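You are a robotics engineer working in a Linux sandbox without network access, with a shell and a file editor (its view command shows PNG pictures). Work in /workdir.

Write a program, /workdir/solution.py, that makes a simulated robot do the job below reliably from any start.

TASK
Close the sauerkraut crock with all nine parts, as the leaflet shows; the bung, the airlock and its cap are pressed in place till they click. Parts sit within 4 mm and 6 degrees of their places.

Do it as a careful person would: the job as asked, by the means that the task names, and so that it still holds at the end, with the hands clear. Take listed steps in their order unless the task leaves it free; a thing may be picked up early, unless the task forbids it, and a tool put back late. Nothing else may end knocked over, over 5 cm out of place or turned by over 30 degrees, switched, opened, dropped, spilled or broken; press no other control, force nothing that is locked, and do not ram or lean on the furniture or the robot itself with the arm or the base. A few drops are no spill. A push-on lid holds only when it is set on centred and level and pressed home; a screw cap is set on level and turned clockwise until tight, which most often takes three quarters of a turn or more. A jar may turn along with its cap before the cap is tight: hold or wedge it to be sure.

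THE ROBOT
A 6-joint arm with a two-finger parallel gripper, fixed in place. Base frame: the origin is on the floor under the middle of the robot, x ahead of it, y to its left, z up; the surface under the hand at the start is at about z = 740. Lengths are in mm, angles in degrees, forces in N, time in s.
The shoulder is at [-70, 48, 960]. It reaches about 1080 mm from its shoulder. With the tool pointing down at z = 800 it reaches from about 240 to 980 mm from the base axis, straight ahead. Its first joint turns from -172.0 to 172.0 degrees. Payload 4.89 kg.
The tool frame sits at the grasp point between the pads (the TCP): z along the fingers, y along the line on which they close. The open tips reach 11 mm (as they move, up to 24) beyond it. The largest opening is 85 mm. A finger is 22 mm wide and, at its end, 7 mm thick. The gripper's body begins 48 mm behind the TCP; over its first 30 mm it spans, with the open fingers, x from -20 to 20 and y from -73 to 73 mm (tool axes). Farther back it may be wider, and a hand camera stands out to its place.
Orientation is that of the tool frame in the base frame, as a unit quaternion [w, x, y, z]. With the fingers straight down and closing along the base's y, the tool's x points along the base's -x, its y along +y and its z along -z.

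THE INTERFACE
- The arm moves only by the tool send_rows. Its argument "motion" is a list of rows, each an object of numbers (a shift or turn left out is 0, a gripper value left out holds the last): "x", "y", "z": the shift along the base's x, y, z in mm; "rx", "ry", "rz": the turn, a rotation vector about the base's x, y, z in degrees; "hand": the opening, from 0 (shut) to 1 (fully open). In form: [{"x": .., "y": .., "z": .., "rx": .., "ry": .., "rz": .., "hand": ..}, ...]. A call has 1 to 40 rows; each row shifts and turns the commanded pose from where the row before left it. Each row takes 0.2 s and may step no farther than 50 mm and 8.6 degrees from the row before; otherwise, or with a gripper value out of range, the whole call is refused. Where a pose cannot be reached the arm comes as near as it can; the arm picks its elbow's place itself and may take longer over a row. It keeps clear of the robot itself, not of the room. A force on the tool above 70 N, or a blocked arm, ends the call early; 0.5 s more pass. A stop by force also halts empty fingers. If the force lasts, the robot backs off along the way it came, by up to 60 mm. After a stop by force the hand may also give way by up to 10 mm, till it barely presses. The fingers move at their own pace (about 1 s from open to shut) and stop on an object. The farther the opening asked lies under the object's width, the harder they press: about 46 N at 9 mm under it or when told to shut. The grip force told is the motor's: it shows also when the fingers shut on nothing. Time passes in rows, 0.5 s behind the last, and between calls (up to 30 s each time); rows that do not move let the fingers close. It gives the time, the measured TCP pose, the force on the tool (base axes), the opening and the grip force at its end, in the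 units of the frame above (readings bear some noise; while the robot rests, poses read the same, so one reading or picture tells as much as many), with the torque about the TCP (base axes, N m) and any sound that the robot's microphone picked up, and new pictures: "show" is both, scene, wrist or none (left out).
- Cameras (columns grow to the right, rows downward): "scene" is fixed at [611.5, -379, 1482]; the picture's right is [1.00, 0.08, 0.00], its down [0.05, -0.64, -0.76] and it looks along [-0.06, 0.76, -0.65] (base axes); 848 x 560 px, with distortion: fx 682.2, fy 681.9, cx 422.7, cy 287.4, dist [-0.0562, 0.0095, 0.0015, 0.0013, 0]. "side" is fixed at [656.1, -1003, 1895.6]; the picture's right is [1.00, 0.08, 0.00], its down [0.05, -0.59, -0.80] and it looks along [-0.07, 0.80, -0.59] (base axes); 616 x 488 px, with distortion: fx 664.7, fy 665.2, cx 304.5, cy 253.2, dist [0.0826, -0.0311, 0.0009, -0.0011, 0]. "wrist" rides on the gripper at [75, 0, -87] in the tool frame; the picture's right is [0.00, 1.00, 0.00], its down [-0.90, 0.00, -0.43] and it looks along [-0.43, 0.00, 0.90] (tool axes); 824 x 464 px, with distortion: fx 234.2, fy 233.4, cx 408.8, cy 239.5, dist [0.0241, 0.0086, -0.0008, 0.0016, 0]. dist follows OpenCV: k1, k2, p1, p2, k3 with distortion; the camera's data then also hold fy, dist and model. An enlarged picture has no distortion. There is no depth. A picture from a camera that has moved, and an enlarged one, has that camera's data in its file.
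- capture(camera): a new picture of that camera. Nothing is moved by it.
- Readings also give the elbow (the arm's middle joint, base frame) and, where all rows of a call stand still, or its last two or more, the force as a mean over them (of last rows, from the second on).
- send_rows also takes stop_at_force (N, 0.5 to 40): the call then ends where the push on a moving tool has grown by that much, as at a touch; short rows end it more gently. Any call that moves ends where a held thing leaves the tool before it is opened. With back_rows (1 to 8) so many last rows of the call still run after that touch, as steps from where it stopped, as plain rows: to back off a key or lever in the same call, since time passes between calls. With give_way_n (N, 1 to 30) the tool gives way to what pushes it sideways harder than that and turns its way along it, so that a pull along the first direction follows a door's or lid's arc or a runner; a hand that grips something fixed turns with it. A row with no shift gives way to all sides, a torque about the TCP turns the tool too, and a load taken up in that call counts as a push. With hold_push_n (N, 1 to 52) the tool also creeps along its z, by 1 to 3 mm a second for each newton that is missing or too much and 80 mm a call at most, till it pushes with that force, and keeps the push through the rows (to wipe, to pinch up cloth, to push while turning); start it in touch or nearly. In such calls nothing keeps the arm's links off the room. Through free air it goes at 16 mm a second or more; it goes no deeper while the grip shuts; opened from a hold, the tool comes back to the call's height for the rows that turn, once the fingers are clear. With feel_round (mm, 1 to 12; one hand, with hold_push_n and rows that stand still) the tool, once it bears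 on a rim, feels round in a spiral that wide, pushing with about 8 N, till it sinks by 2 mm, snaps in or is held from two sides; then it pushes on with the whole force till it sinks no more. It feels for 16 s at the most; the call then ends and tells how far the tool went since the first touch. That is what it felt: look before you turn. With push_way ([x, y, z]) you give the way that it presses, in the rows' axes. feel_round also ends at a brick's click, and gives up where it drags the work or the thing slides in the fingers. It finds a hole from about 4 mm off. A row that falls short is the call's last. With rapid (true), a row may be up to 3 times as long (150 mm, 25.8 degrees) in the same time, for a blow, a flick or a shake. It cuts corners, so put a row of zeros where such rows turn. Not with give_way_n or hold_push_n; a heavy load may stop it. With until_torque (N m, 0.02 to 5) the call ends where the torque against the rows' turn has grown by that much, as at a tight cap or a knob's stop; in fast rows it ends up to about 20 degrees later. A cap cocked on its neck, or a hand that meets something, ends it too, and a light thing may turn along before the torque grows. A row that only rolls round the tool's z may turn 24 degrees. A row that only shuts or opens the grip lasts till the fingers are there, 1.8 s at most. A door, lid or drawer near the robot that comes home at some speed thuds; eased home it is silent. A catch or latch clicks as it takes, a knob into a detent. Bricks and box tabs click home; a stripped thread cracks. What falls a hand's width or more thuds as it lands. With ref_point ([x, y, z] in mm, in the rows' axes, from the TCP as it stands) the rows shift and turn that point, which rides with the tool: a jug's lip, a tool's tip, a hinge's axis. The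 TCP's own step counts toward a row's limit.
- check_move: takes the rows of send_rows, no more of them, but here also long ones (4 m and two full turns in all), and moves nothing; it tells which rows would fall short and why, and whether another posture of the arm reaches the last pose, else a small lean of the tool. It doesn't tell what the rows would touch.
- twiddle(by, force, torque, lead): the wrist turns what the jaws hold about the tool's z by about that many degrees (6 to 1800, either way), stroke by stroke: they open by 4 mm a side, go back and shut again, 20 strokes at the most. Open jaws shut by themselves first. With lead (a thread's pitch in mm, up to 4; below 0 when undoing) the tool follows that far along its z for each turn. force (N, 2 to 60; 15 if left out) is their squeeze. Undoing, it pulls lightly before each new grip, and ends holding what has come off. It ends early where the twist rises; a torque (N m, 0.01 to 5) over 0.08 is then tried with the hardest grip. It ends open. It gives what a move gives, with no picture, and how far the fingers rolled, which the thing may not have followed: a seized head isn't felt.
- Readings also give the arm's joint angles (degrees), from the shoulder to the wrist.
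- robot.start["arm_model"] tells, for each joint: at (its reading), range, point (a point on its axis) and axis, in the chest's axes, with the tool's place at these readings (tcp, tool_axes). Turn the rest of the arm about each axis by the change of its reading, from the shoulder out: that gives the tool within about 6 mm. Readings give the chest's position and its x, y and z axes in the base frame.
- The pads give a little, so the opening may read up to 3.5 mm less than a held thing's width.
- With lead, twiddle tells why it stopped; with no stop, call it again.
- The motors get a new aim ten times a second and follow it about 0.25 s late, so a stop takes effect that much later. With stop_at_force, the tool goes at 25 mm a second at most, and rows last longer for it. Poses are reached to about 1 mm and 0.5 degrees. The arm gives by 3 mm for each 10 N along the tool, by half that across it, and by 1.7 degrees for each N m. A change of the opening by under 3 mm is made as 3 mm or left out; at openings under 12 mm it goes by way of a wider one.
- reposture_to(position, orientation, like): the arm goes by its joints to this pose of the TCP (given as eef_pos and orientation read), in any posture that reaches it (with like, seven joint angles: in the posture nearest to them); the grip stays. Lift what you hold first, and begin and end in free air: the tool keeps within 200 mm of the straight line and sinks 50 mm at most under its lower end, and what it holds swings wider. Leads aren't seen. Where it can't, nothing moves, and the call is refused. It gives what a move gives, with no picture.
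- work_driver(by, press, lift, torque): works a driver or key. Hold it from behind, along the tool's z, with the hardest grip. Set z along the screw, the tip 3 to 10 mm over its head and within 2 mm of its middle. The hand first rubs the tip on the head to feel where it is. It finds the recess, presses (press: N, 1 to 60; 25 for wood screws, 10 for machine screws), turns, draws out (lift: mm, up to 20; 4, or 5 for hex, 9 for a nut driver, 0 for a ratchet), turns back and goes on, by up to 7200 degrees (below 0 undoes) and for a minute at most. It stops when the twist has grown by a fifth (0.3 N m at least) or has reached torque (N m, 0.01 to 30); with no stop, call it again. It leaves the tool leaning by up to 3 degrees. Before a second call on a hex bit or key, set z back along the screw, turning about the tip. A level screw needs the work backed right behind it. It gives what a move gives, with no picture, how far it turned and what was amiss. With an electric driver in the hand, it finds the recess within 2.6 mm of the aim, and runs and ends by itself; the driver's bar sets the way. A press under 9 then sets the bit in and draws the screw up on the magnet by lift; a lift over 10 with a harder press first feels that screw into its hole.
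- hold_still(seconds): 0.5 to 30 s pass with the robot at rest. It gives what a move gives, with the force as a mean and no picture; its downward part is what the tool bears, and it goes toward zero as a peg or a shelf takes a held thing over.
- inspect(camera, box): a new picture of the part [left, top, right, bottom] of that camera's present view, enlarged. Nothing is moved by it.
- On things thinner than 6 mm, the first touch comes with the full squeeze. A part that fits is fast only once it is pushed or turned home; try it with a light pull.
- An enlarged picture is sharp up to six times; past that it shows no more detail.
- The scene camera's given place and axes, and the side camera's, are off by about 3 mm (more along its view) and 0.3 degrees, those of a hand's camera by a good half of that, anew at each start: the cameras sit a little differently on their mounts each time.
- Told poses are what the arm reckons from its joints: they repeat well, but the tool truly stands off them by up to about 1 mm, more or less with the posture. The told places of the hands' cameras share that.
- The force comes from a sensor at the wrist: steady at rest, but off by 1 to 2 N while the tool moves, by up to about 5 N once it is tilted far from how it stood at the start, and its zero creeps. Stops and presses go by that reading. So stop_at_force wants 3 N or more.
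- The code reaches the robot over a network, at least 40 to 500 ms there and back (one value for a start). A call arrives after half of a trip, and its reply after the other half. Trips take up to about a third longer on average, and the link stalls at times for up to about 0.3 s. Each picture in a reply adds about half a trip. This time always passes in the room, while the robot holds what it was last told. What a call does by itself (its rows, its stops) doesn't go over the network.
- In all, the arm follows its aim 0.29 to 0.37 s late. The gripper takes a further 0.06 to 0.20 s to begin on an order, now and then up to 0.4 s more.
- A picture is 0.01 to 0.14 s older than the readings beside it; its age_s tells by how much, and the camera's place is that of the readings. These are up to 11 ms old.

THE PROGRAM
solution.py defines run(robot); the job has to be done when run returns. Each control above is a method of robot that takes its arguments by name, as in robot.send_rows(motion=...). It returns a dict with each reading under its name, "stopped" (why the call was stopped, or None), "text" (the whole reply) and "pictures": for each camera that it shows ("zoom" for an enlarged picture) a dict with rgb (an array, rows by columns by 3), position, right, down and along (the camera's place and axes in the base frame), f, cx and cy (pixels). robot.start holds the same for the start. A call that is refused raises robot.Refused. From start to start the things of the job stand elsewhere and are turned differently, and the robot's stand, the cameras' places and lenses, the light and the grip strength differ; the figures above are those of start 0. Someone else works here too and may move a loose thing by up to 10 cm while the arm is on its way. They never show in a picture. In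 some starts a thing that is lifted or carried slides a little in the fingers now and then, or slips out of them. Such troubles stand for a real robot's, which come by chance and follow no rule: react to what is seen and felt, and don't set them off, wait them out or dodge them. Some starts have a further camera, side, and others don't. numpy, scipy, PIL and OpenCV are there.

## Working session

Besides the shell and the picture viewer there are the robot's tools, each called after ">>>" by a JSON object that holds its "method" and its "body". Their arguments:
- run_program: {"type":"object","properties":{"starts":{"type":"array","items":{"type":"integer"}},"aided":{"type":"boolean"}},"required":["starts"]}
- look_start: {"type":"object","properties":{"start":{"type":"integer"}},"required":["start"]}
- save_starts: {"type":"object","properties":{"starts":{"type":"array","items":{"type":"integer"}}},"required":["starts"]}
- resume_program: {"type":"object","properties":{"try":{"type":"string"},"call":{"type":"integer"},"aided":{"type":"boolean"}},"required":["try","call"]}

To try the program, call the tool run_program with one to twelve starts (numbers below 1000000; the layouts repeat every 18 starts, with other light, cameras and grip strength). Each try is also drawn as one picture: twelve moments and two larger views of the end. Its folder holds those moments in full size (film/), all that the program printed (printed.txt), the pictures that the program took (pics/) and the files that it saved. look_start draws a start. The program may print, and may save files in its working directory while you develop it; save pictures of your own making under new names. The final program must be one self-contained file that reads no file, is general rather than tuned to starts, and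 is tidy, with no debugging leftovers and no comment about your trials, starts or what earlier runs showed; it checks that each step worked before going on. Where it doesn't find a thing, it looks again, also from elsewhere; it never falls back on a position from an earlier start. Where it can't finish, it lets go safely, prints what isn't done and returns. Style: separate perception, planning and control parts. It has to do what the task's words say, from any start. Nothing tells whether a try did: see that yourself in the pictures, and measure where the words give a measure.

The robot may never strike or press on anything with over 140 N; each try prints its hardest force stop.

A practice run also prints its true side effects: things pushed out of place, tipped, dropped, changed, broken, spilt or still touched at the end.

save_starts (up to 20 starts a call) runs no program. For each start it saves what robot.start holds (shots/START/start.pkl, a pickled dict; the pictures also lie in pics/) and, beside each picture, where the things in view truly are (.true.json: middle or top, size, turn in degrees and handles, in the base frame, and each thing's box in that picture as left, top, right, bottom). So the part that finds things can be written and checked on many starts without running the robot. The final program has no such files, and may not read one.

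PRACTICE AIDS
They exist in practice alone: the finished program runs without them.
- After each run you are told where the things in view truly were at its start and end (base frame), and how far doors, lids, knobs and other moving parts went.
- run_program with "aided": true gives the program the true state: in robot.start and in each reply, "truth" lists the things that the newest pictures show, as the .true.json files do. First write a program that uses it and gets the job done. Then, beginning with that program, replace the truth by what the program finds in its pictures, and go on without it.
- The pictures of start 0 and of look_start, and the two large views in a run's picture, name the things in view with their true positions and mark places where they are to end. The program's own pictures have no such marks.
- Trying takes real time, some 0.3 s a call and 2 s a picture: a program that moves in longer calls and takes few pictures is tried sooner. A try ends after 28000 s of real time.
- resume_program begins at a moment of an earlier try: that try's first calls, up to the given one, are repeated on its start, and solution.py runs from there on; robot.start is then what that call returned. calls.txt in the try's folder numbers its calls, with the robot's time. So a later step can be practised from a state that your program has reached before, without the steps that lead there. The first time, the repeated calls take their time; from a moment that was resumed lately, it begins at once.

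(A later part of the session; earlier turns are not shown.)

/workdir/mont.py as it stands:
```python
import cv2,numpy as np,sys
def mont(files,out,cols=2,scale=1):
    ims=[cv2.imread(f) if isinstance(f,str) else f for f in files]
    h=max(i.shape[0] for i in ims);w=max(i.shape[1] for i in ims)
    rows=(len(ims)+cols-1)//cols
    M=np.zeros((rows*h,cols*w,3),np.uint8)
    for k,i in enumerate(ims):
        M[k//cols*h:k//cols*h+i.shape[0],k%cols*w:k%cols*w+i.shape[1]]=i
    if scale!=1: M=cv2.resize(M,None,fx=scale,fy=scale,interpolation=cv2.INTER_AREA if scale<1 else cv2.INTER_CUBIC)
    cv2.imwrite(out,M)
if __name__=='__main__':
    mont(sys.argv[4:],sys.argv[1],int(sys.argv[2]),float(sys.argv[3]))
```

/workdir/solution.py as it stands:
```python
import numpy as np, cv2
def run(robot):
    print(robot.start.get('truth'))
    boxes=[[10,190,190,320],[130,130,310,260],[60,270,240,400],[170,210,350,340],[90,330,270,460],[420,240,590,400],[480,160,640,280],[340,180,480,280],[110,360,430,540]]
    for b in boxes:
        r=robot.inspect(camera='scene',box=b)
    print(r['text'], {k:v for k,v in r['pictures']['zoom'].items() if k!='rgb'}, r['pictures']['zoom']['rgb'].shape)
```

View /workdir/v/a.png

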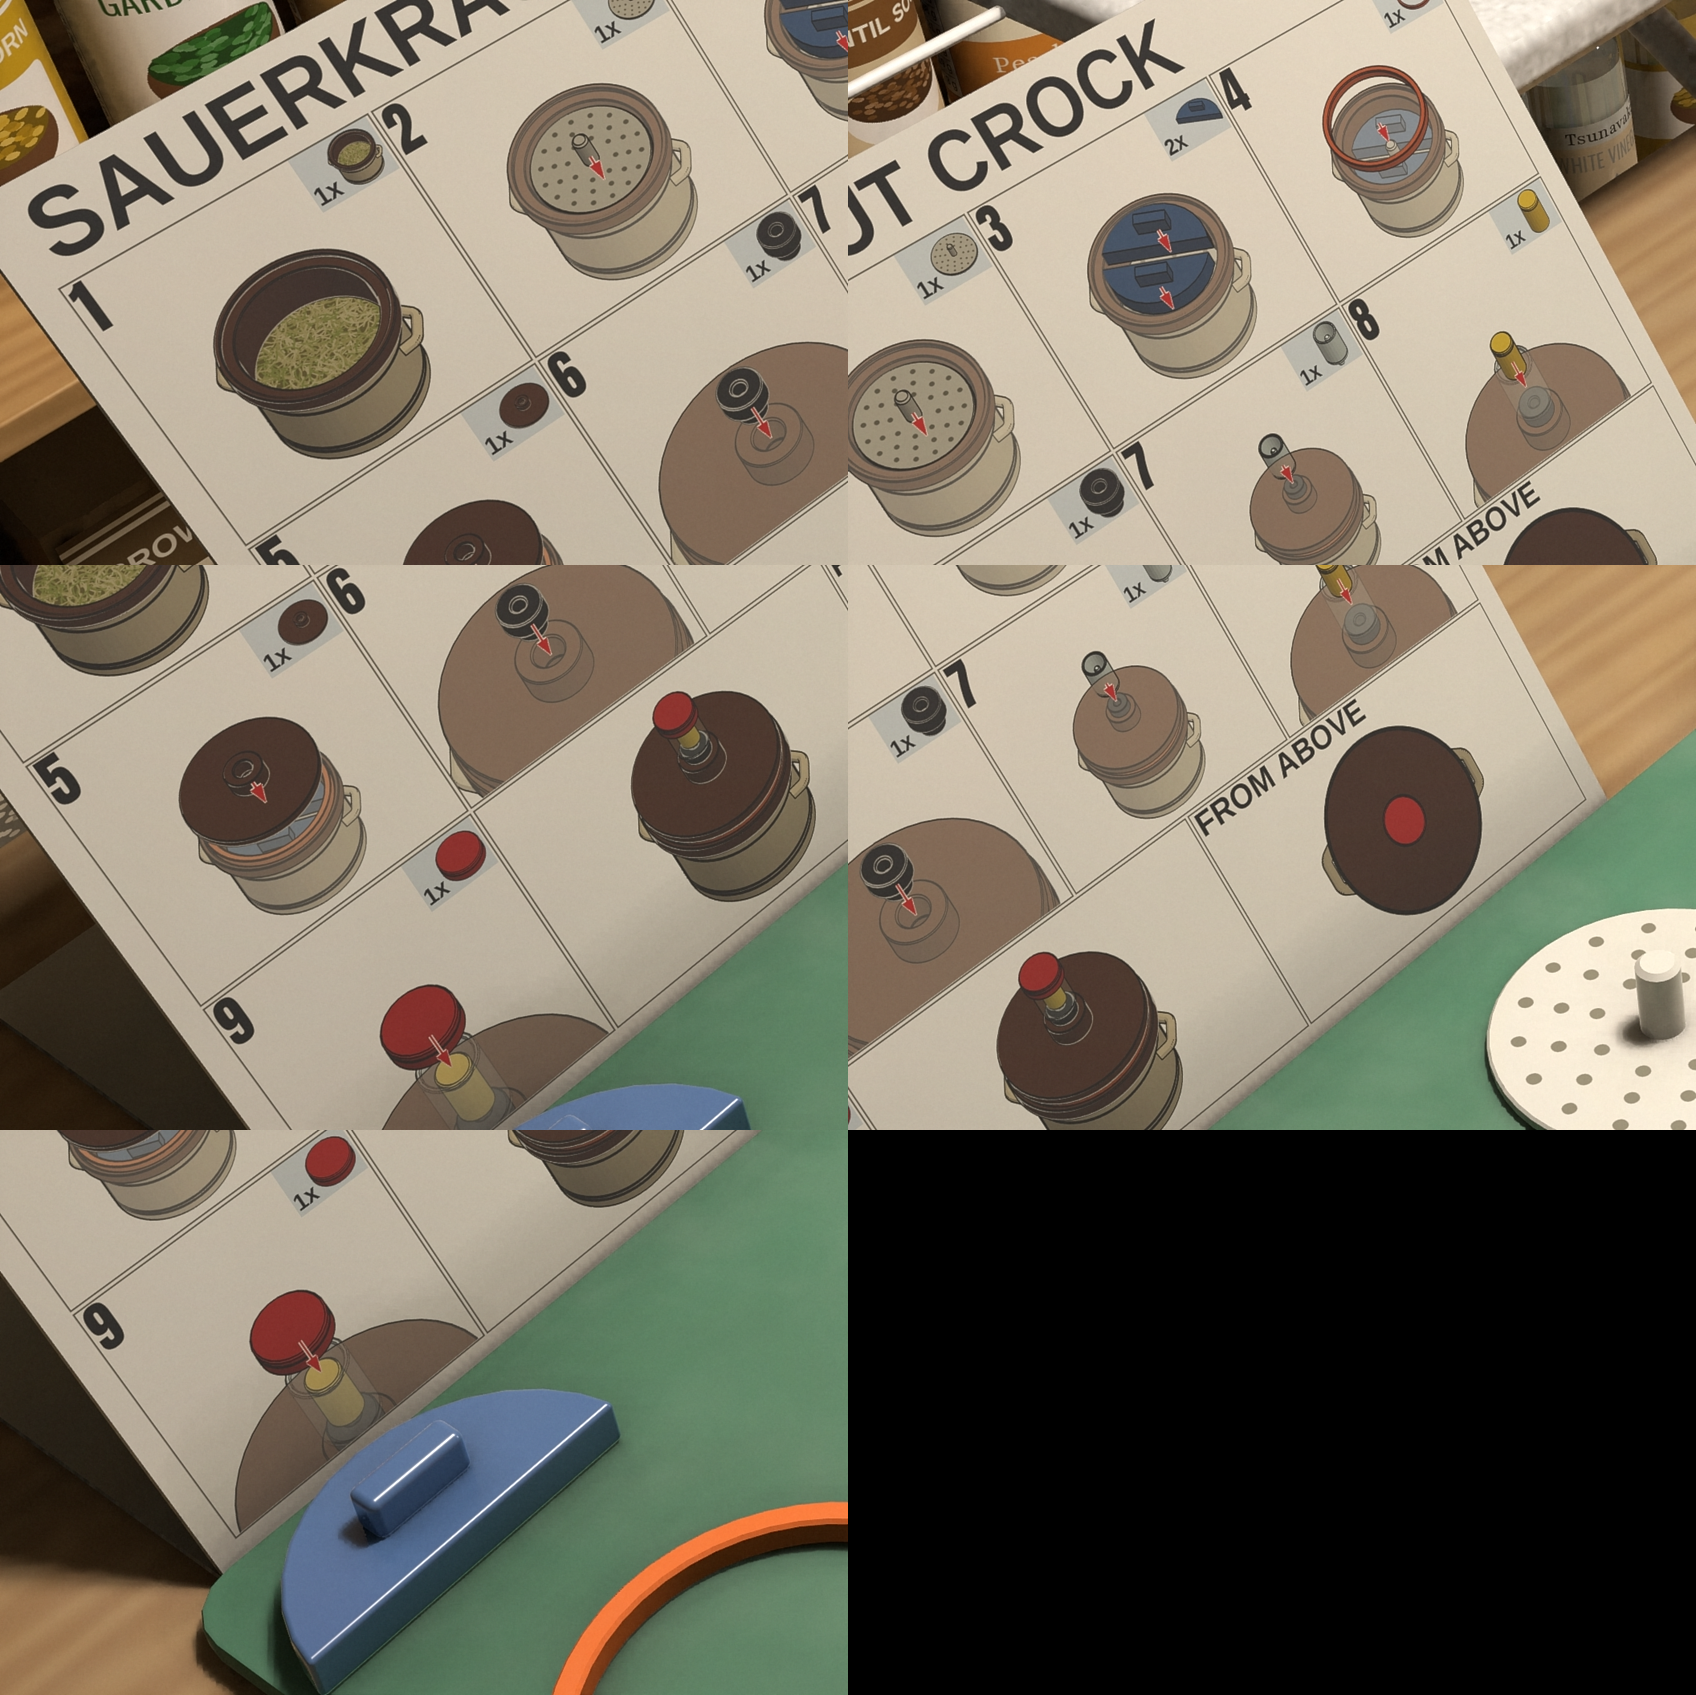

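View /workdir/v/b.png

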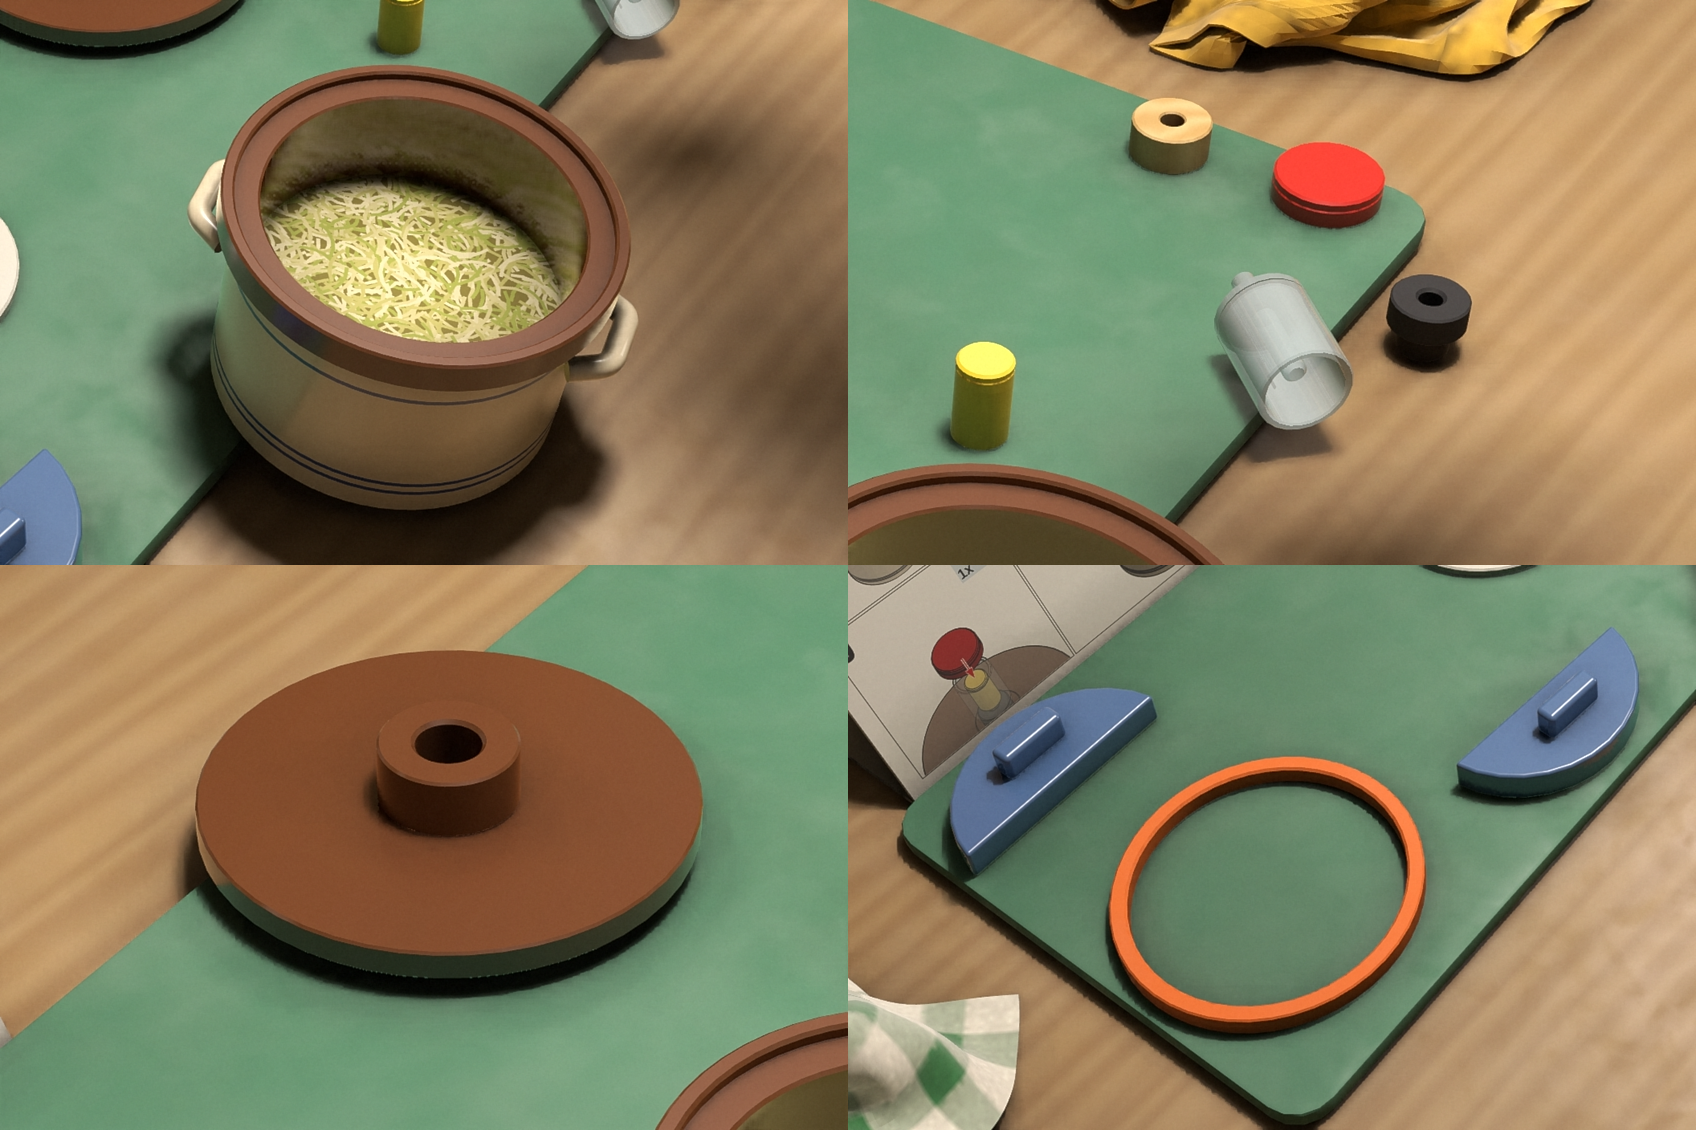

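```bash
cd /workdir
cat > explib.py <<'E'
import numpy as np, cv2, pickle
from scipy.spatial.transform import Rotation as Rot
def q2R(q): return Rot.from_quat([q[1],q[2],q[3],q[0]]).as_matrix()
DOWN=np.diag([-1.,1,-1])
def rz(a): return Rot.from_euler('z',a,degrees=True).as_matrix()
def ry(a): return Rot.from_euler('y',a,degrees=True).as_matrix()
def rx(a): return Rot.from_euler('x',a,degrees=True).as_matrix()
class A:
    def __init__(s,robot):
        s.r=robot; s.upd(robot.start); s.cp=s.p.copy(); s.cR=s.R.copy(); s.log=[]
    def upd(s,r):
        s.last=r; s.p=np.array(r['eef_pos']); s.R=q2R(r['orientation']); return r
    def go(s,p,R=None,hand=None,step=40,still=0,**k):
        p=np.array(p,float); R=s.cR if R is None else R
        d=p-s.cp; w=Rot.from_matrix(R@s.cR.T).as_rotvec(degrees=True)
        n=int(max(1,np.ceil(np.linalg.norm(d)/step),np.ceil(np.linalg.norm(w)/8)))
        row=dict(zip(['x','y','z','rx','ry','rz'],map(float,np.r_[d,w]/n)))
        if hand is not None: row['hand']=hand/85
        r=s.upd(s.r.send_rows(motion=[row]*n+[{'x':0}]*still,**k)); s.cp=p; s.cR=R
        print('go',p.round(1),'err',(s.p-p).round(1),Rot.from_matrix(s.R@R.T).as_rotvec(degrees=True).round(2),r['stopped'],r['ft_force'],r['grip_width'],r['finger_force'],r['joint angles'])
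        return r
    def zoom(s,cam,P,rad,tag=''):
        if cam=='wrist':
            c=s.p+s.R@[75,0,-87]; M=np.array([[0,1,0],[-.902,0,-.431],[-.431,0,.902]])@s.R.T; w=s.r.start['pictures']['wrist']
        else:
            w=s.r.start['pictures'][cam]; c=w['position']; M=np.array([w['right'],w['down'],w['along']])
        v=M@(np.array(P)-c); u=w['cx']+w['f']*v[0]/v[2]; vv=w['cy']+w['f']*v[1]/v[2]; h=w['f']*rad/v[2]
        H,W=w['rgb'].shape[:2]
        b=[max(0,u-h),max(0,vv-h),min(W,u+h),min(H,vv+h)]
        r=s.r.inspect(camera=cam,box=[int(round(x)) for x in b]); z=r['pictures']['zoom']
        print(tag,b,r['text'],z['rgb'].shape,z['f'])
        s.log.append(dict(tag=tag,cam=cam,pic=z,p=s.p,R=s.R)); return z
    def save(s): pickle.dump(s.log,open('log.pkl','wb'))
E
cat explib.py > solution.py; cat >> solution.py <<'E'
def run(robot):
    a=A(robot)
    T={'airlock':([831,308,786],45),'cap':([735,245,755],32),'float':([648,303,751],28),'bung':([669,414,764],25),'lid':([820,532,770],90),'crock':([559,629,840],105),'weight':([382,565,764],70),'plate':([479,805,770],72),'seal':([308,817,757],85)}
    for n,(P,rad) in T.items():
        P=np.array(P,float)
        for yaw in (0,100):
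            R=rz(yaw)@DOWN
            h=90 if n!='crock' else 90
            p=P+[0,0,h]+R@[-20 if rad<50 else -60,0,0]
            if yaw==0:
                a.go([a.cp[0],a.cp[1],960]); a.go([p[0],p[1],960],R)
            else:
                a.go([a.cp[0],a.cp[1],960]); a.go([p[0],p[1],960],R)
            a.go(p if n not in('plate','seal','weight','lid','crock') else [p[0],p[1],930],R)
            a.zoom('wrist',P,rad,n)
        a.zoom('scene',P,rad,n)
    print(a.last['text'])
    a.save()
E
```

```text
(no output)
```

>>> {"method": "run_program", "body": {"starts": [15]}}

```text
start 15: the program ran to its end; ended at 106 s after 81 calls; force stops 0; side effects: none; picture: runs/003_start15/film.png
truly, at the start (base frame, mm): sauerkraut crock middle [559.0, 629.0, 804.0], turned -45.0 degrees; press plate middle [479.0, 805.0, 770.0], turned -45.0 degrees; half-moon weight middle [382.0, 565.0, 764.0], turned -167.0 degrees; half-moon weight middle [402.0, 932.0, 769.0], turned -45.0 degrees; crock seal middle [308.0, 817.0, 757.0], turned -45.0 degrees; crock lid middle [820.0, 532.0, 770.0], turned 23.0 degrees; airlock float middle [648.0, 303.0, 751.0], turned -52.0 degrees; rubber bung middle [669.0, 414.0, 764.0], turned -112.0 degrees; airlock middle [831.0, 308.0, 786.0], turned -45.0 degrees; airlock cap middle [735.0, 245.0, 755.0], turned 58.0 degrees
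truly, at the end (base frame, mm): sauerkraut crock middle [559.0, 629.0, 804.0], turned -45.0 degrees; press plate middle [479.0, 805.0, 770.0], turned -45.0 degrees; half-moon weight middle [382.0, 565.0, 764.0], turned -167.0 degrees; half-moon weight middle [402.0, 932.0, 769.0], turned -45.0 degrees; crock seal middle [308.0, 817.0, 757.0], turned -45.0 degrees; crock lid middle [820.0, 532.0, 770.0], turned 23.0 degrees; airlock float middle [648.0, 303.0, 751.0], turned -52.0 degrees; rubber bung middle [669.0, 414.0, 764.0], turned -112.0 degrees; airlock middle [831.0, 308.0, 786.0], turned -45.0 degrees; airlock cap middle [735.0, 245.0, 755.0], turned 58.0 degrees; checked towel middle [179.0, 986.0, 764.0], its own corners [[46.0, 975.0, 745.0], [157.0, 973.0, 741.0], [257.0, 1075.0, 741.0], [280.0, 934.0, 742.0]], 16% lying open; crock leaflet middle [615.0, 912.0, 873.0], turned -45.0 degrees
-0.1] [ 0.31  0.19 36.21] None [0.5, -0.5, -0.1] 85.1 0.0 [59.4, 67.7, 0.0, 10.5, 78.3, 89.8, -76.8]
go [468.6 864.1 930. ] err [-77.7 -41.1   0. ] [ 0.24  0.1  35.95] None [0.2, -0.2, -0.2] 85.1 0.1 [59.3, 65.2, 0.0, 19.9, 85.1, 89.7, -76.7]
plate [np.float64(281.83661627806634), np.float64(49.768716631104866), np.float64(433.86266609527706), np.float64(201.7947664483156)] 3.09 times; it has an f, cx and cy of its own (460, 824, 3) 723.6
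plate [np.float64(197.9450743356582), np.float64(289.55516472419896), np.float64(286.42788357120094), np.float64(378.0379739597417)] 6.37 times; it has an f, cx and cy of its own (565, 848, 3) 4161.5
go [468.6 864.1 960. ] err [-77.9 -41.3  -1.2] [ 0.24  0.1  35.95] None [0.6, -1.0, -0.5] 85.1 0.0 [59.3, 67.0, 0.0, 12.0, 79.1, 89.7, -76.7]
go [368. 817. 960.] err [-76.7 -40.1  -0.7] [ 0.23 -0.23 36.  ] None [0.5, 0.4, -0.2] 85.1 0.1 [63.9, 46.7, 0.0, 50.7, 97.7, 90.1, 27.9]
go [368. 817. 930.] err [-76.8 -40.2  -0.5] [ 0.12 -0.12 36.11] None [0.5, -0.6, -0.3] 85.1 0.1 [63.9, 47.5, 0.0, 53.6, 101.4, 90.0, 27.8]
seal [np.float64(356.8436120506258), np.float64(159.85579318833237), np.float64(497.83936762034887), np.float64(300.85154875805546)] 3.26 times; it has an f, cx and cy of its own (460, 824, 3) 763.4
go [368. 817. 960.] err [-77.  -40.5  -0.6] [ 0.23 -0.23 36.11] None [0.8, 0.1, -0.7] 85.1 0.1 [63.9, 46.6, 0.0, 50.8, 97.7, 90.0, 27.8]
go [297.6 876.1 960. ] err [-76.9 -41.   -0.5] [ 0.1  -0.24 36.06] None [0.4, -0.1, 0.0] 85.1 0.1 [70.1, 54.8, 0.0, 35.8, 90.7, 90.0, -65.9]
go [297.6 876.1 930. ] err [-76.6 -41.2  -0.2] [ 0.18 -0.15 35.95] None [0.6, -0.6, -0.4] 85.1 0.1 [70.0, 55.1, 0.0, 39.6, 94.8, 90.0, -65.8]
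seal [np.float64(276.8702322720918), np.float64(42.36716430510553), np.float64(446.80134369263), np.float64(212.29827572564375)] 2.77 times; it has an f, cx and cy of its own (460, 824, 3) 647.7
seal [np.float64(162.4219955219986), np.float64(375.7413341242258), np.float64(277.7232881419105), np.float64(491.0426267441377)] 4.81 times; it has an f, cx and cy of its own (565, 848, 3) 3145.3
time: 105.2
eef_pos: [221.0, 834.9, 929.8]
orientation: [-0.002, 0.927, -0.375, 0.0]
ft_force: [0.6, -0.6, -0.4]
ft_torque: [0.08, 0.1, 0.0]
grip_width: 85.1
finger_force: 0.1
joint angles: [70.0, 55.1, 0.0, 39.6, 94.8, 90.0, -65.8]
elbow: [172.0, 330.1, 1203.0]
joints allow a turn about the tool's z of: [240.0, -110.0]
chest position: [0.0, -0.0, 960.2]
chest axes: [[1.0, 0.0, 0.0], [0.0, 1.0, 0.0001], [0.0, -0.0001, 1.0]]
```

```bash
cd /workdir; ls runs/003_start15; grep '^go' runs/003_start15/printed.txt | head -40 | cut -c1-190; head -5 runs/003_start15/calls.txt | cut -c1-300
```

```text
calls.txt
film
film.png
log.pkl
pics
printed.txt
solution.py
go [438.5 131.8 960. ] err [ 0.3  0.2 -0.2] [0.   0.11 0.  ] None [-0.1, -0.3, 0.8] 85.1 0.1 [-0.3, -9.7, 0.0, 126.6, 116.9, 90.0, -0.3]
go [851. 308. 960.] err [0.4 0.3 0.5] [-0.11  0.    0.  ] None [0.4, -0.2, -0.2] 85.1 0.1 [12.2, 54.7, 0.0, 35.9, 90.5, 90.1, 12.2]
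go [851. 308. 876.] err [0.4 0.  0.2] [ 0.   -0.11  0.  ] None [0.4, -0.1, 0.2] 85.1 0.1 [12.2, 56.4, 0.0, 45.0, 101.5, 90.0, 12.2]
go [851. 308. 960.] err [0.5 0.  0.4] [ 0.   -0.23  0.  ] None [0.0, -0.1, -0.3] 85.1 0.0 [12.2, 54.5, 0.0, 36.2, 90.9, 90.0, 12.2]
go [827.5 327.7 960. ] err [ 0.6  0.2 -0.2] [ 0.01 -0.16  0.23] None [-0.1, -0.4, 0.0] 85.1 0.1 [13.9, 51.5, 0.0, 41.8, 93.4, 90.0, -86.3]
go [827.5 327.7 876. ] err [0.9 0.4 0.1] [ 0.09 -0.07 -0.02] None [-0.3, 0.0, 0.3] 85.1 0.1 [13.9, 53.9, 0.0, 49.7, 103.7, 90.0, -86.1]
go [827.5 327.7 960. ] err [ 0.3  0.2 -0.1] [ 0.09 -0.07 -0.02] None [0.3, -0.1, -0.5] 85.1 0.1 [13.9, 51.5, 0.0, 41.9, 93.4, 90.0, -86.1]
go [755. 245. 960.] err [ 0.  -0.7 -0.3] [ 0.11  0.11 -0.11] None [0.6, -0.2, -0.2] 85.1 0.0 [8.9, 35.5, 0.0, 69.9, 105.3, 89.9, 9.0]
go [755. 245. 845.] err [ 0.4 -0.7 -0.2] [0.   0.23 0.  ] None [0.5, -0.1, 0.6] 85.1 0.0 [8.9, 41.7, 0.0, 77.4, 118.9, 89.9, 8.9]
go [755. 245. 960.] err [ 0.2 -0.8  0.2] [0.11 0.11 0.  ] None [0.4, -0.7, 0.1] 85.1 0.1 [8.9, 35.5, 0.0, 69.9, 105.3, 89.9, 8.9]
go [731.5 264.7 960. ] err [0.3 0.1 0.3] [-0.15 -0.18  0.14] None [0.0, -0.2, 0.0] 85.1 0.2 [10.9, 33.4, 0.0, 73.3, 106.8, 90.2, -89.3]
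go [731.5 264.7 845. ] err [ 0.1 -0.2 -0.6] [-0.16 -0.01 -0.02] None [0.4, -0.2, -0.2] 85.1 0.2 [10.9, 39.8, 0.0, 80.8, 120.6, 90.2, -89.1]
go [731.5 264.7 960. ] err [-0.2 -0.5 -0.4] [-0.16 -0.01 -0.02] None [0.2, -0.1, -0.9] 85.1 0.0 [10.9, 33.4, 0.0, 73.5, 106.9, 90.2, -89.1]
go [668. 303. 960.] err [ 0.4 -0.9 -0.1] [-0.23 -0.11 -0.11] None [0.5, -0.3, -0.3] 85.1 0.0 [15.1, 27.7, 0.0, 82.3, 110.0, 90.3, 15.2]
go [668. 303. 841.] err [-0.1 -0.8 -0.2] [-0.23  0.    0.11] None [0.5, -0.4, 0.5] 85.1 0.0 [15.1, 35.1, 0.0, 89.9, 125.0, 90.2, 15.0]
go [668. 303. 960.] err [-0.3 -1.4 -0.4] [-0.23 -0.11  0.11] None [0.5, -0.2, -0.1] 85.1 0.0 [15.1, 27.6, 0.0, 82.5, 110.1, 90.2, 15.0]
go [644.5 322.7 960. ] err [ 0.3 -1.6  0.4] [-0.24 -0.1   0.14] None [0.4, -0.3, 0.7] 85.1 0.0 [17.3, 26.1, 0.0, 84.7, 110.9, 90.3, -82.8]
go [644.5 322.7 841. ] err [-0.1 -1.5 -0.3] [-0.24 -0.1  -0.02] None [0.7, -0.3, 0.4] 85.1 0.0 [17.3, 33.8, 0.0, 92.2, 126.1, 90.3, -82.6]
go [644.5 322.7 960. ] err [-0.4 -1.4  0.1] [-0.16 -0.01 -0.02] None [0.6, -0.1, -0.1] 85.1 0.1 [17.2, 26.1, 0.0, 84.7, 110.8, 90.1, -82.7]
go [689. 414. 960.] err [-0.5 -1.7 -0.4] [0.   0.23 0.  ] None [-0.2, -0.7, -0.4] 85.1 0.1 [23.0, 37.7, 0.0, 66.2, 103.7, 90.0, 23.0]
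go [689. 414. 854.] err [-0.2 -1.4 -0.1] [0.   0.23 0.11] None [0.1, 0.2, 0.4] 85.1 0.1 [23.0, 43.0, 0.0, 73.4, 116.2, 89.9, 22.9]
go [689. 414. 960.] err [-0.1 -1.4  0.2] [0.   0.11 0.11] None [-0.2, 0.1, 0.0] 85.1 0.0 [23.0, 37.7, 0.0, 66.2, 103.7, 89.9, 22.9]
go [665.5 433.7 960. ] err [ 0.1 -1.9  0. ] [-0.31 -0.19  0.14] None [0.3, -0.5, 0.0] 85.1 0.0 [25.2, 36.5, 0.0, 68.2, 104.7, 90.3, -74.8]
go [665.5 433.7 854. ] err [ 0.1 -1.6  0.1] [-0.31 -0.19 -0.02] None [0.0, -0.2, -0.4] 85.1 0.1 [25.2, 41.9, 0.0, 75.5, 117.4, 90.3, -74.7]
go [665.5 433.7 960. ] err [-0.4 -1.9  0.1] [-0.15 -0.18 -0.02] None [0.0, -0.4, -0.3] 85.1 0.0 [25.2, 36.4, 0.0, 68.3, 104.8, 90.3, -74.7]
go [880. 532. 960.] err [-77.7 -37.7   0.4] [-0.23 -0.35 36.  ] None [0.0, -0.4, 0.0] 85.1 0.2 [25.1, 71.0, 0.0, 3.6, 75.1, 90.2, -10.9]
go [880. 532. 930.] err [-78.9 -37.9  -0.3] [-0.23 -0.23 36.  ] None [0.5, -0.4, 0.0] 85.1 0.1 [25.1, 66.6, 0.0, 17.1, 83.9, 90.2, -10.9]
go [880. 532. 960.] err [-78.3 -37.7  -0.6] [ 0.   -0.35 36.  ] None [0.0, -0.2, 0.0] 85.1 0.0 [25.0, 70.5, 0.0, 4.9, 75.7, 90.0, -11.0]
go [809.6 591.1 960. ] err [-78.2 -37.9  -0.3] [ 0.25 -0.06 36.1 ] None [0.1, -0.2, -0.2] 85.1 0.1 [30.6, 60.0, 0.0, 25.8, 85.9, 89.8, -105.5]
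go [809.6 591.1 930. ] err [-78.  -38.   -0.6] [1.600e-01 1.000e-02 3.595e+01] None [0.7, -0.1, 0.0] 85.1 0.0 [30.5, 59.8, 0.0, 30.6, 90.5, 89.7, -105.4]
go [809.6 591.1 960. ] err [-78.5 -38.4  -0.9] [ 0.25 -0.06 35.95] None [0.9, -0.4, -0.5] 85.1 0.0 [30.5, 59.8, 0.0, 26.2, 86.1, 89.7, -105.4]
go [619. 629. 960.] err [-78.9 -38.8   0. ] [ 0.12 -0.12 36.  ] None [0.9, -0.3, 0.0] 85.1 0.1 [40.7, 38.9, 0.0, 64.3, 103.3, 89.9, 4.7]
go [619. 629. 930.] err [-78.5 -38.5  -0.3] [ 0.12 -0.12 36.11] None [0.5, -0.5, 0.4] 85.1 0.0 [40.7, 40.1, 0.0, 66.7, 106.9, 89.9, 4.5]
go [619. 629. 960.] err [-79.  -38.8  -0.7] [ 0.12 -0.12 36.11] None [0.4, -1.2, -1.0] 85.1 0.2 [40.7, 38.9, 0.0, 64.3, 103.3, 89.9, 4.5]
go [548.6 688.1 960. ] err [-78.9 -39.5  -1. ] [ 0.    0.   35.95] None [0.8, -0.4, 0.0] 85.1 0.1 [47.7, 39.9, 0.0, 62.6, 102.5, 90.0, -88.4]
go [548.6 688.1 930. ] err [-78.  -39.1  -0.4] [ 0.07  0.09 35.95] None [0.1, -0.4, 0.4] 85.1 0.0 [47.6, 41.1, 0.0, 65.0, 106.1, 89.9, -88.2]
go [548.6 688.1 960. ] err [-78.3 -39.6  -0.4] [ 0.07  0.09 35.95] None [0.8, -0.4, -0.4] 85.1 0.0 [47.6, 39.9, 0.0, 62.5, 102.4, 89.9, -88.2]
go [442. 565. 960.] err [-78.4 -39.7  -0.8] [-0.12 -0.12 36.  ] None [0.1, 0.0, -0.3] 85.1 0.1 [47.3, 18.5, 0.0, 96.0, 114.5, 90.1, 11.2]
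go [442. 565. 930.] err [-78.5 -39.6  -0.7] [ 0.    0.12 36.11] None [0.9, 0.0, -0.2] 85.1 0.1 [47.2, 20.3, 0.0, 98.2, 118.5, 90.0, 11.1]
go [442. 565. 960.] err [-78.3 -39.2   0.2] [ 0.12  0.   36.11] None [0.5, -0.5, -0.4] 85.1 0.1 [47.2, 18.4, 0.0, 95.9, 114.3, 90.0, 11.1]
1 1.7 s send_rows
2 4.8 s send_rows
3 6.2 s send_rows
4 6.3 s inspect
5 7.7 s send_rows
```

```bash
cd /workdir; python3 - <<'E'
import pickle,cv2
from mont import mont
L=pickle.load(open('runs/003_start15/log.pkl','rb'))
ims=[l['pic']['rgb'][:,:,::-1] for l in L]
def crop(i):
    h,w=i.shape[:2]; c=i[:, (w-h)//2:(w+h)//2]; return cv2.resize(c,(500,500))
mont([crop(i) for i in ims[:12]],'v/a.png',3)
for l in L: print(l['tag'],l['cam'],l['pic']['f'],l['pic']['rgb'].shape)
print({k:v for k,v in L[0]['pic'].items() if k!='rgb'},L[0]['p'],L[0]['R'])
E
```

```text
airlock wrist 936.6 (460, 824, 3)
airlock wrist 936.6 (460, 824, 3)
airlock scene 7941.1 (565, 848, 3)
cap wrist 1328.4 (460, 824, 3)
cap wrist 1312.7 (460, 824, 3)
cap scene 9836.2 (565, 848, 3)
float wrist 1515.5 (460, 824, 3)
float wrist 1515.5 (460, 824, 3)
float scene 9836.2 (565, 848, 3)
bung wrist 1681.9 (460, 824, 3)
bung wrist 1681.9 (460, 824, 3)
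bung scene 9836.2 (565, 848, 3)
lid wrist 690.3 (460, 824, 3)
lid wrist 578.1 (460, 824, 3)
lid scene 3985.2 (565, 848, 3)
crock wrist 458.5 (460, 824, 3)
crock wrist 396.9 (460, 824, 3)
crock scene 2851.1 (565, 848, 3)
weight wrist 903.6 (460, 824, 3)
weight wrist 758.6 (460, 824, 3)
weight scene 4086.8 (565, 848, 3)
plate wrist 867.8 (460, 824, 3)
plate wrist 723.6 (460, 824, 3)
plate scene 4161.5 (565, 848, 3)
seal wrist 763.4 (460, 824, 3)
seal wrist 647.7 (460, 824, 3)
seal scene 3145.3 (565, 848, 3)
{'position': array([776. , 308.1, 963.4]), 'right': array([-1.1e-03,  1.0e+00,  4.0e-04]), 'down': array([9.022e-01, 8.000e-04, 4.313e-01]), 'along': array([ 4.313e-01,  8.000e-04, -9.022e-01]), 'f': 936.6, 'cx': 413.3, 'cy': 369.3, 'age_s': 0.033} [851.4 308.  876.2] [[-0.999998  0.        0.002   ]
 [ 0.        1.        0.      ]
 [-0.002     0.       -0.999998]]
```

View /workdir/v/a.png

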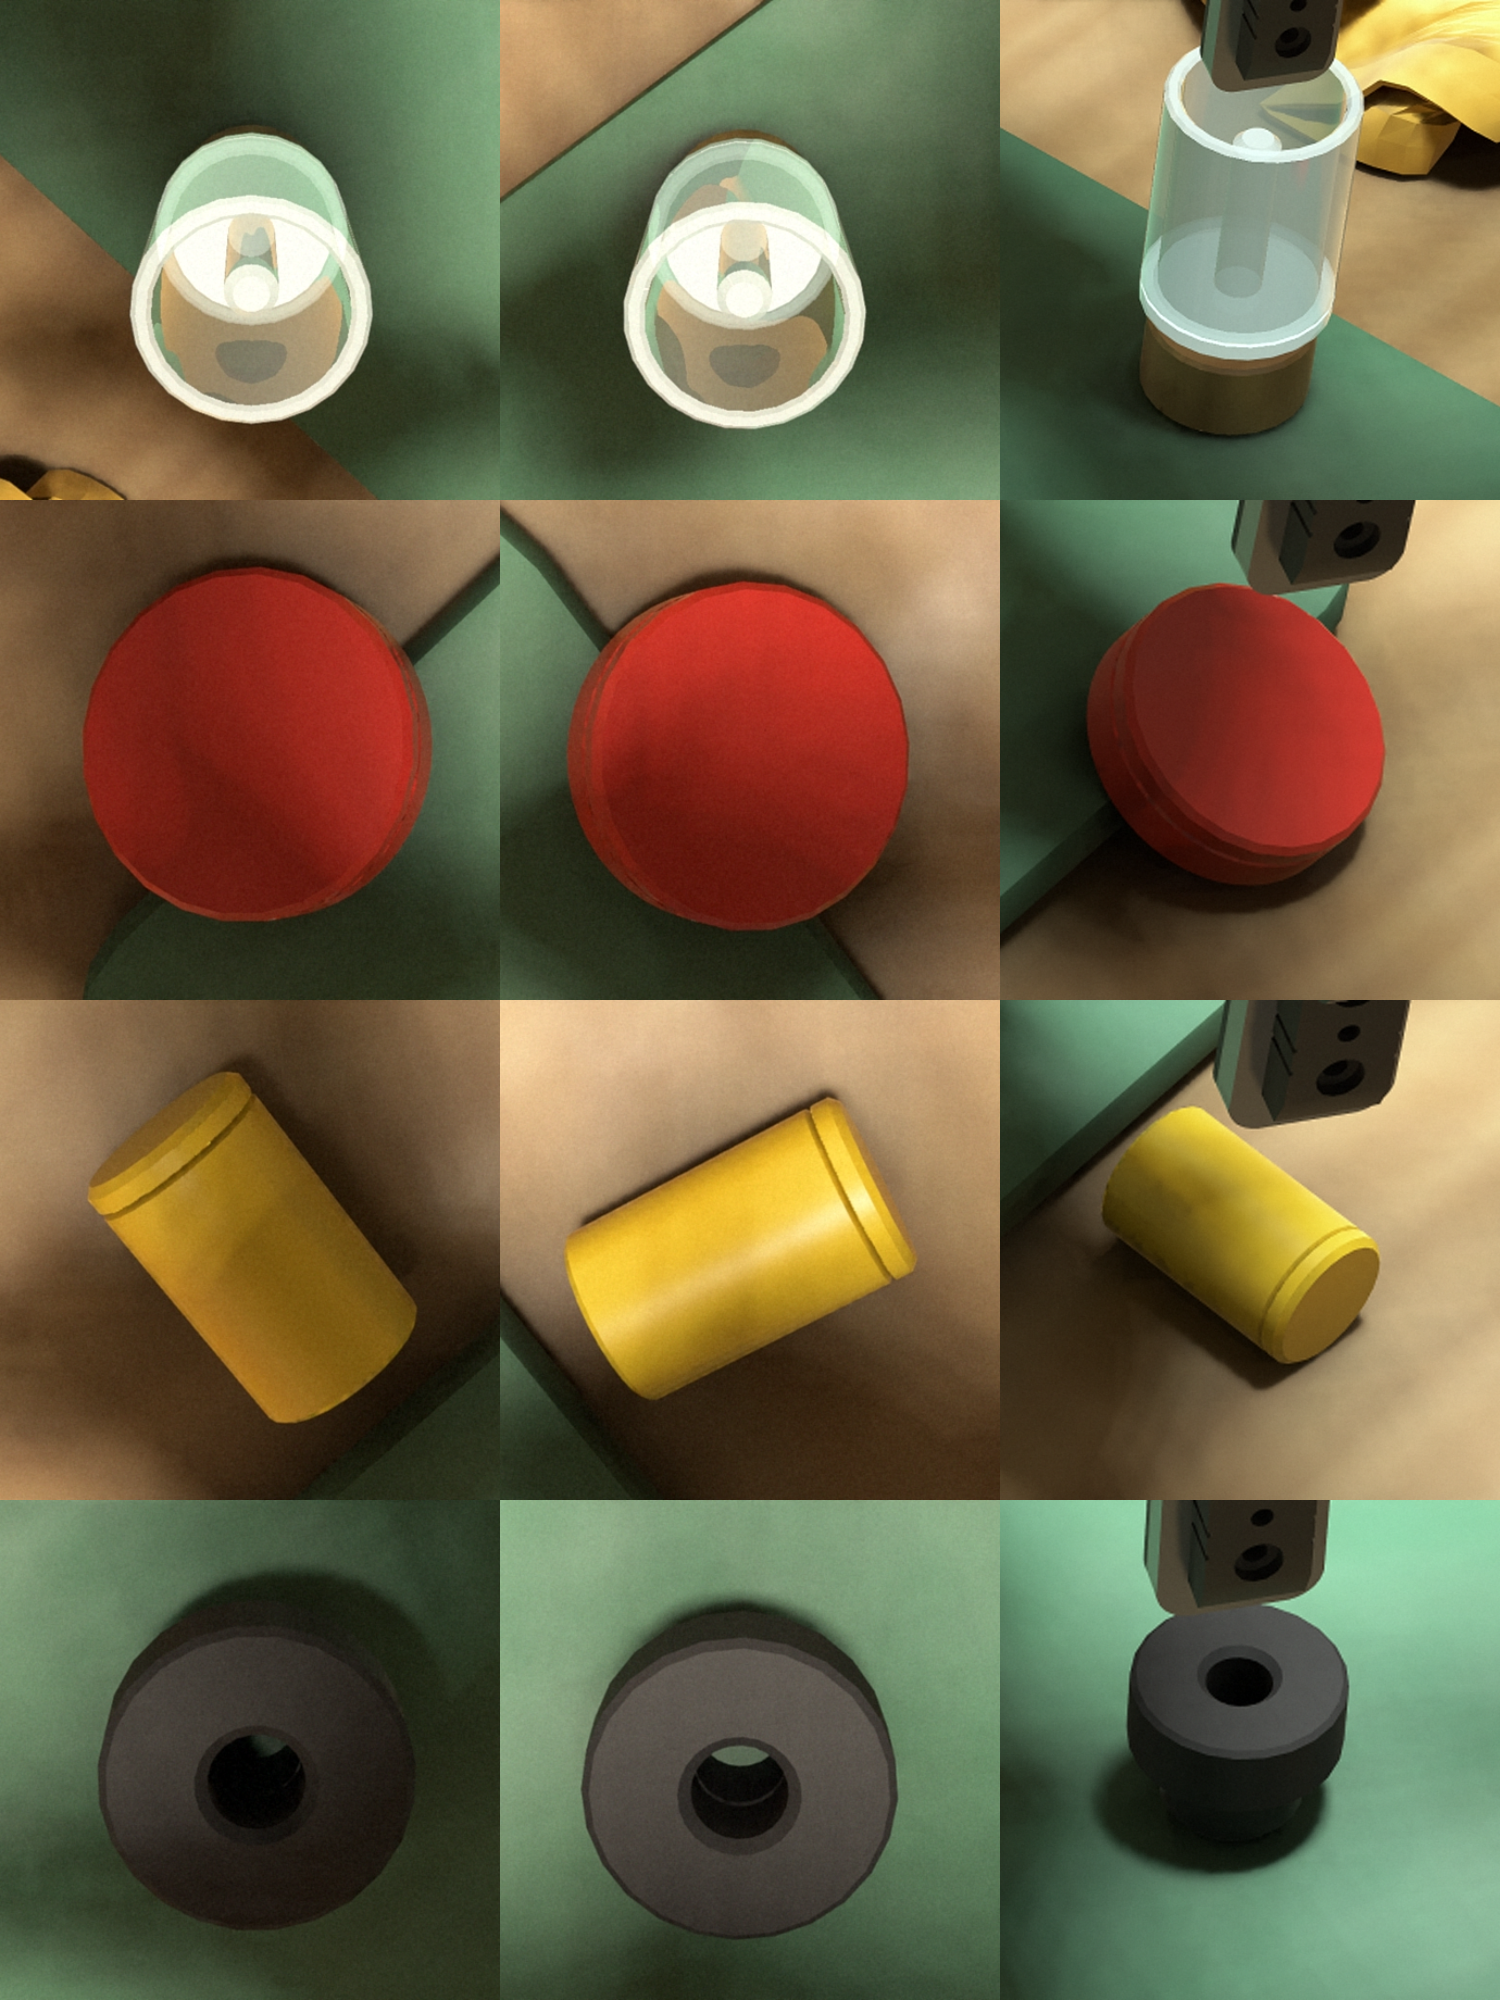

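```bash
cd /workdir; python3 - <<'E'
s=open('explib.py').read()
s=s.replace("p=np.array(p,float); R=s.cR if R is None else R\n","p=np.array(p,float); R=s.cR if R is None else R; s.cp=s.p.copy(); s.cR=s.R.copy()\n")
s=s.replace("print('go',p.round(1),'err',(s.p-p).round(1),Rot.from_matrix(s.R@R.T).as_rotvec(degrees=True).round(2),r['stopped'],r['ft_force'],r['grip_width'],r['finger_force'],r['joint angles'])","print('go',p.round(1),'err',(s.p-p).round(1),Rot.from_matrix(s.R@R.T).as_rotvec(degrees=True).round(1),r['stopped'],r['ft_force'],r['grip_width'],r['finger_force'],{k:v for k,v in r.items() if k not in s.r.start and k[:6]!='joints'})")
s=s.replace("print(tag,b,r['text'],z['rgb'].shape,z['f'])","pass")
s=s.replace("p=s.p,R=s.R))","p=s.p,R=s.R,w=s.last['grip_width']))")
s+='''    def grip(s,w):
        r=s.upd(s.r.send_rows(motion=[{'hand':w/85}]+[{'x':0}]*3)); print('grip',w,r['grip_width'],r['finger_force'],r['ft_force'],r['stopped']); return r
'''
open('explib.py','w').write(s)
E
cat explib.py > solution.py; cat >> solution.py <<'E'
def run(robot):
    a=A(robot)
    cam=robot.start['pictures']['scene']
    S=np.array([520,480,1080.]); v=S-cam['position']; v/=np.linalg.norm(v)
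    def show(n,rad,off,tilts=(0,)):
        for t in tilts:
            x=v; y=np.cross([0,0,-1],x); y/=np.linalg.norm(y); z=np.cross(x,y)
            R=np.c_[x,y,z]@ry(t)
            R=R@rz(0)
            a.go([a.cp[0],a.cp[1],1000]); 
            a.go(S,R@rz(180)) ; a.zoom('scene',a.p+a.R@off,rad,n)
        a.zoom('wrist',a.p+a.R@off,rad,n)
    a.go([500,300,1050],DOWN)
    show('open',130,[0,0,-80])
    a.go(S,a.cR@rz(90)); a.zoom('scene',a.p+a.R@[0,0,-80],130,'open side'); a.go(S,a.cR@rz(-90))
    a.grip(0); a.zoom('scene',a.p+a.R@[0,0,-40],80,'shut'); a.go(S,a.cR@rz(90)); a.zoom('scene',a.p+a.R@[0,0,-40],80,'shut side'); a.go(S,a.cR@rz(-90))
    a.go(S,DOWN); a.upd(robot.send_rows(motion=[{'x':0}],show='wrist'))
    for n,P,w,dz,rad,off,yaw in [('bung',[669,414,776],30,10,30,20,0),('airlock',[831,308,820],36,14,50,45,0),('lid',[820,532,789],44,15,90,30,0),('plate',[479,805,788],14,15,75,25,0)]:
        P=np.array(P,float); R=rz(yaw)@DOWN
        g=P+[0,0,24-dz]
        a.go([P[0],P[1],910],R,hand=w+20); a.go(g+[0,0,30]); a.go(g,step=10); a.grip(w-10); a.go(g+[0,0,100],step=20,still=3)
        show(n,rad,[0,0,off],(0,-25,25) if n!='plate' else (0,))
        a.go([P[0],P[1],920],R); a.go(g+[0,0,30]); a.go(g+[0,0,0],step=5,stop_at_force=6); a.grip(w+20); a.go([P[0],P[1],920])
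    print(a.last['text'])
    a.save()
E
```

```text
(no output)
```

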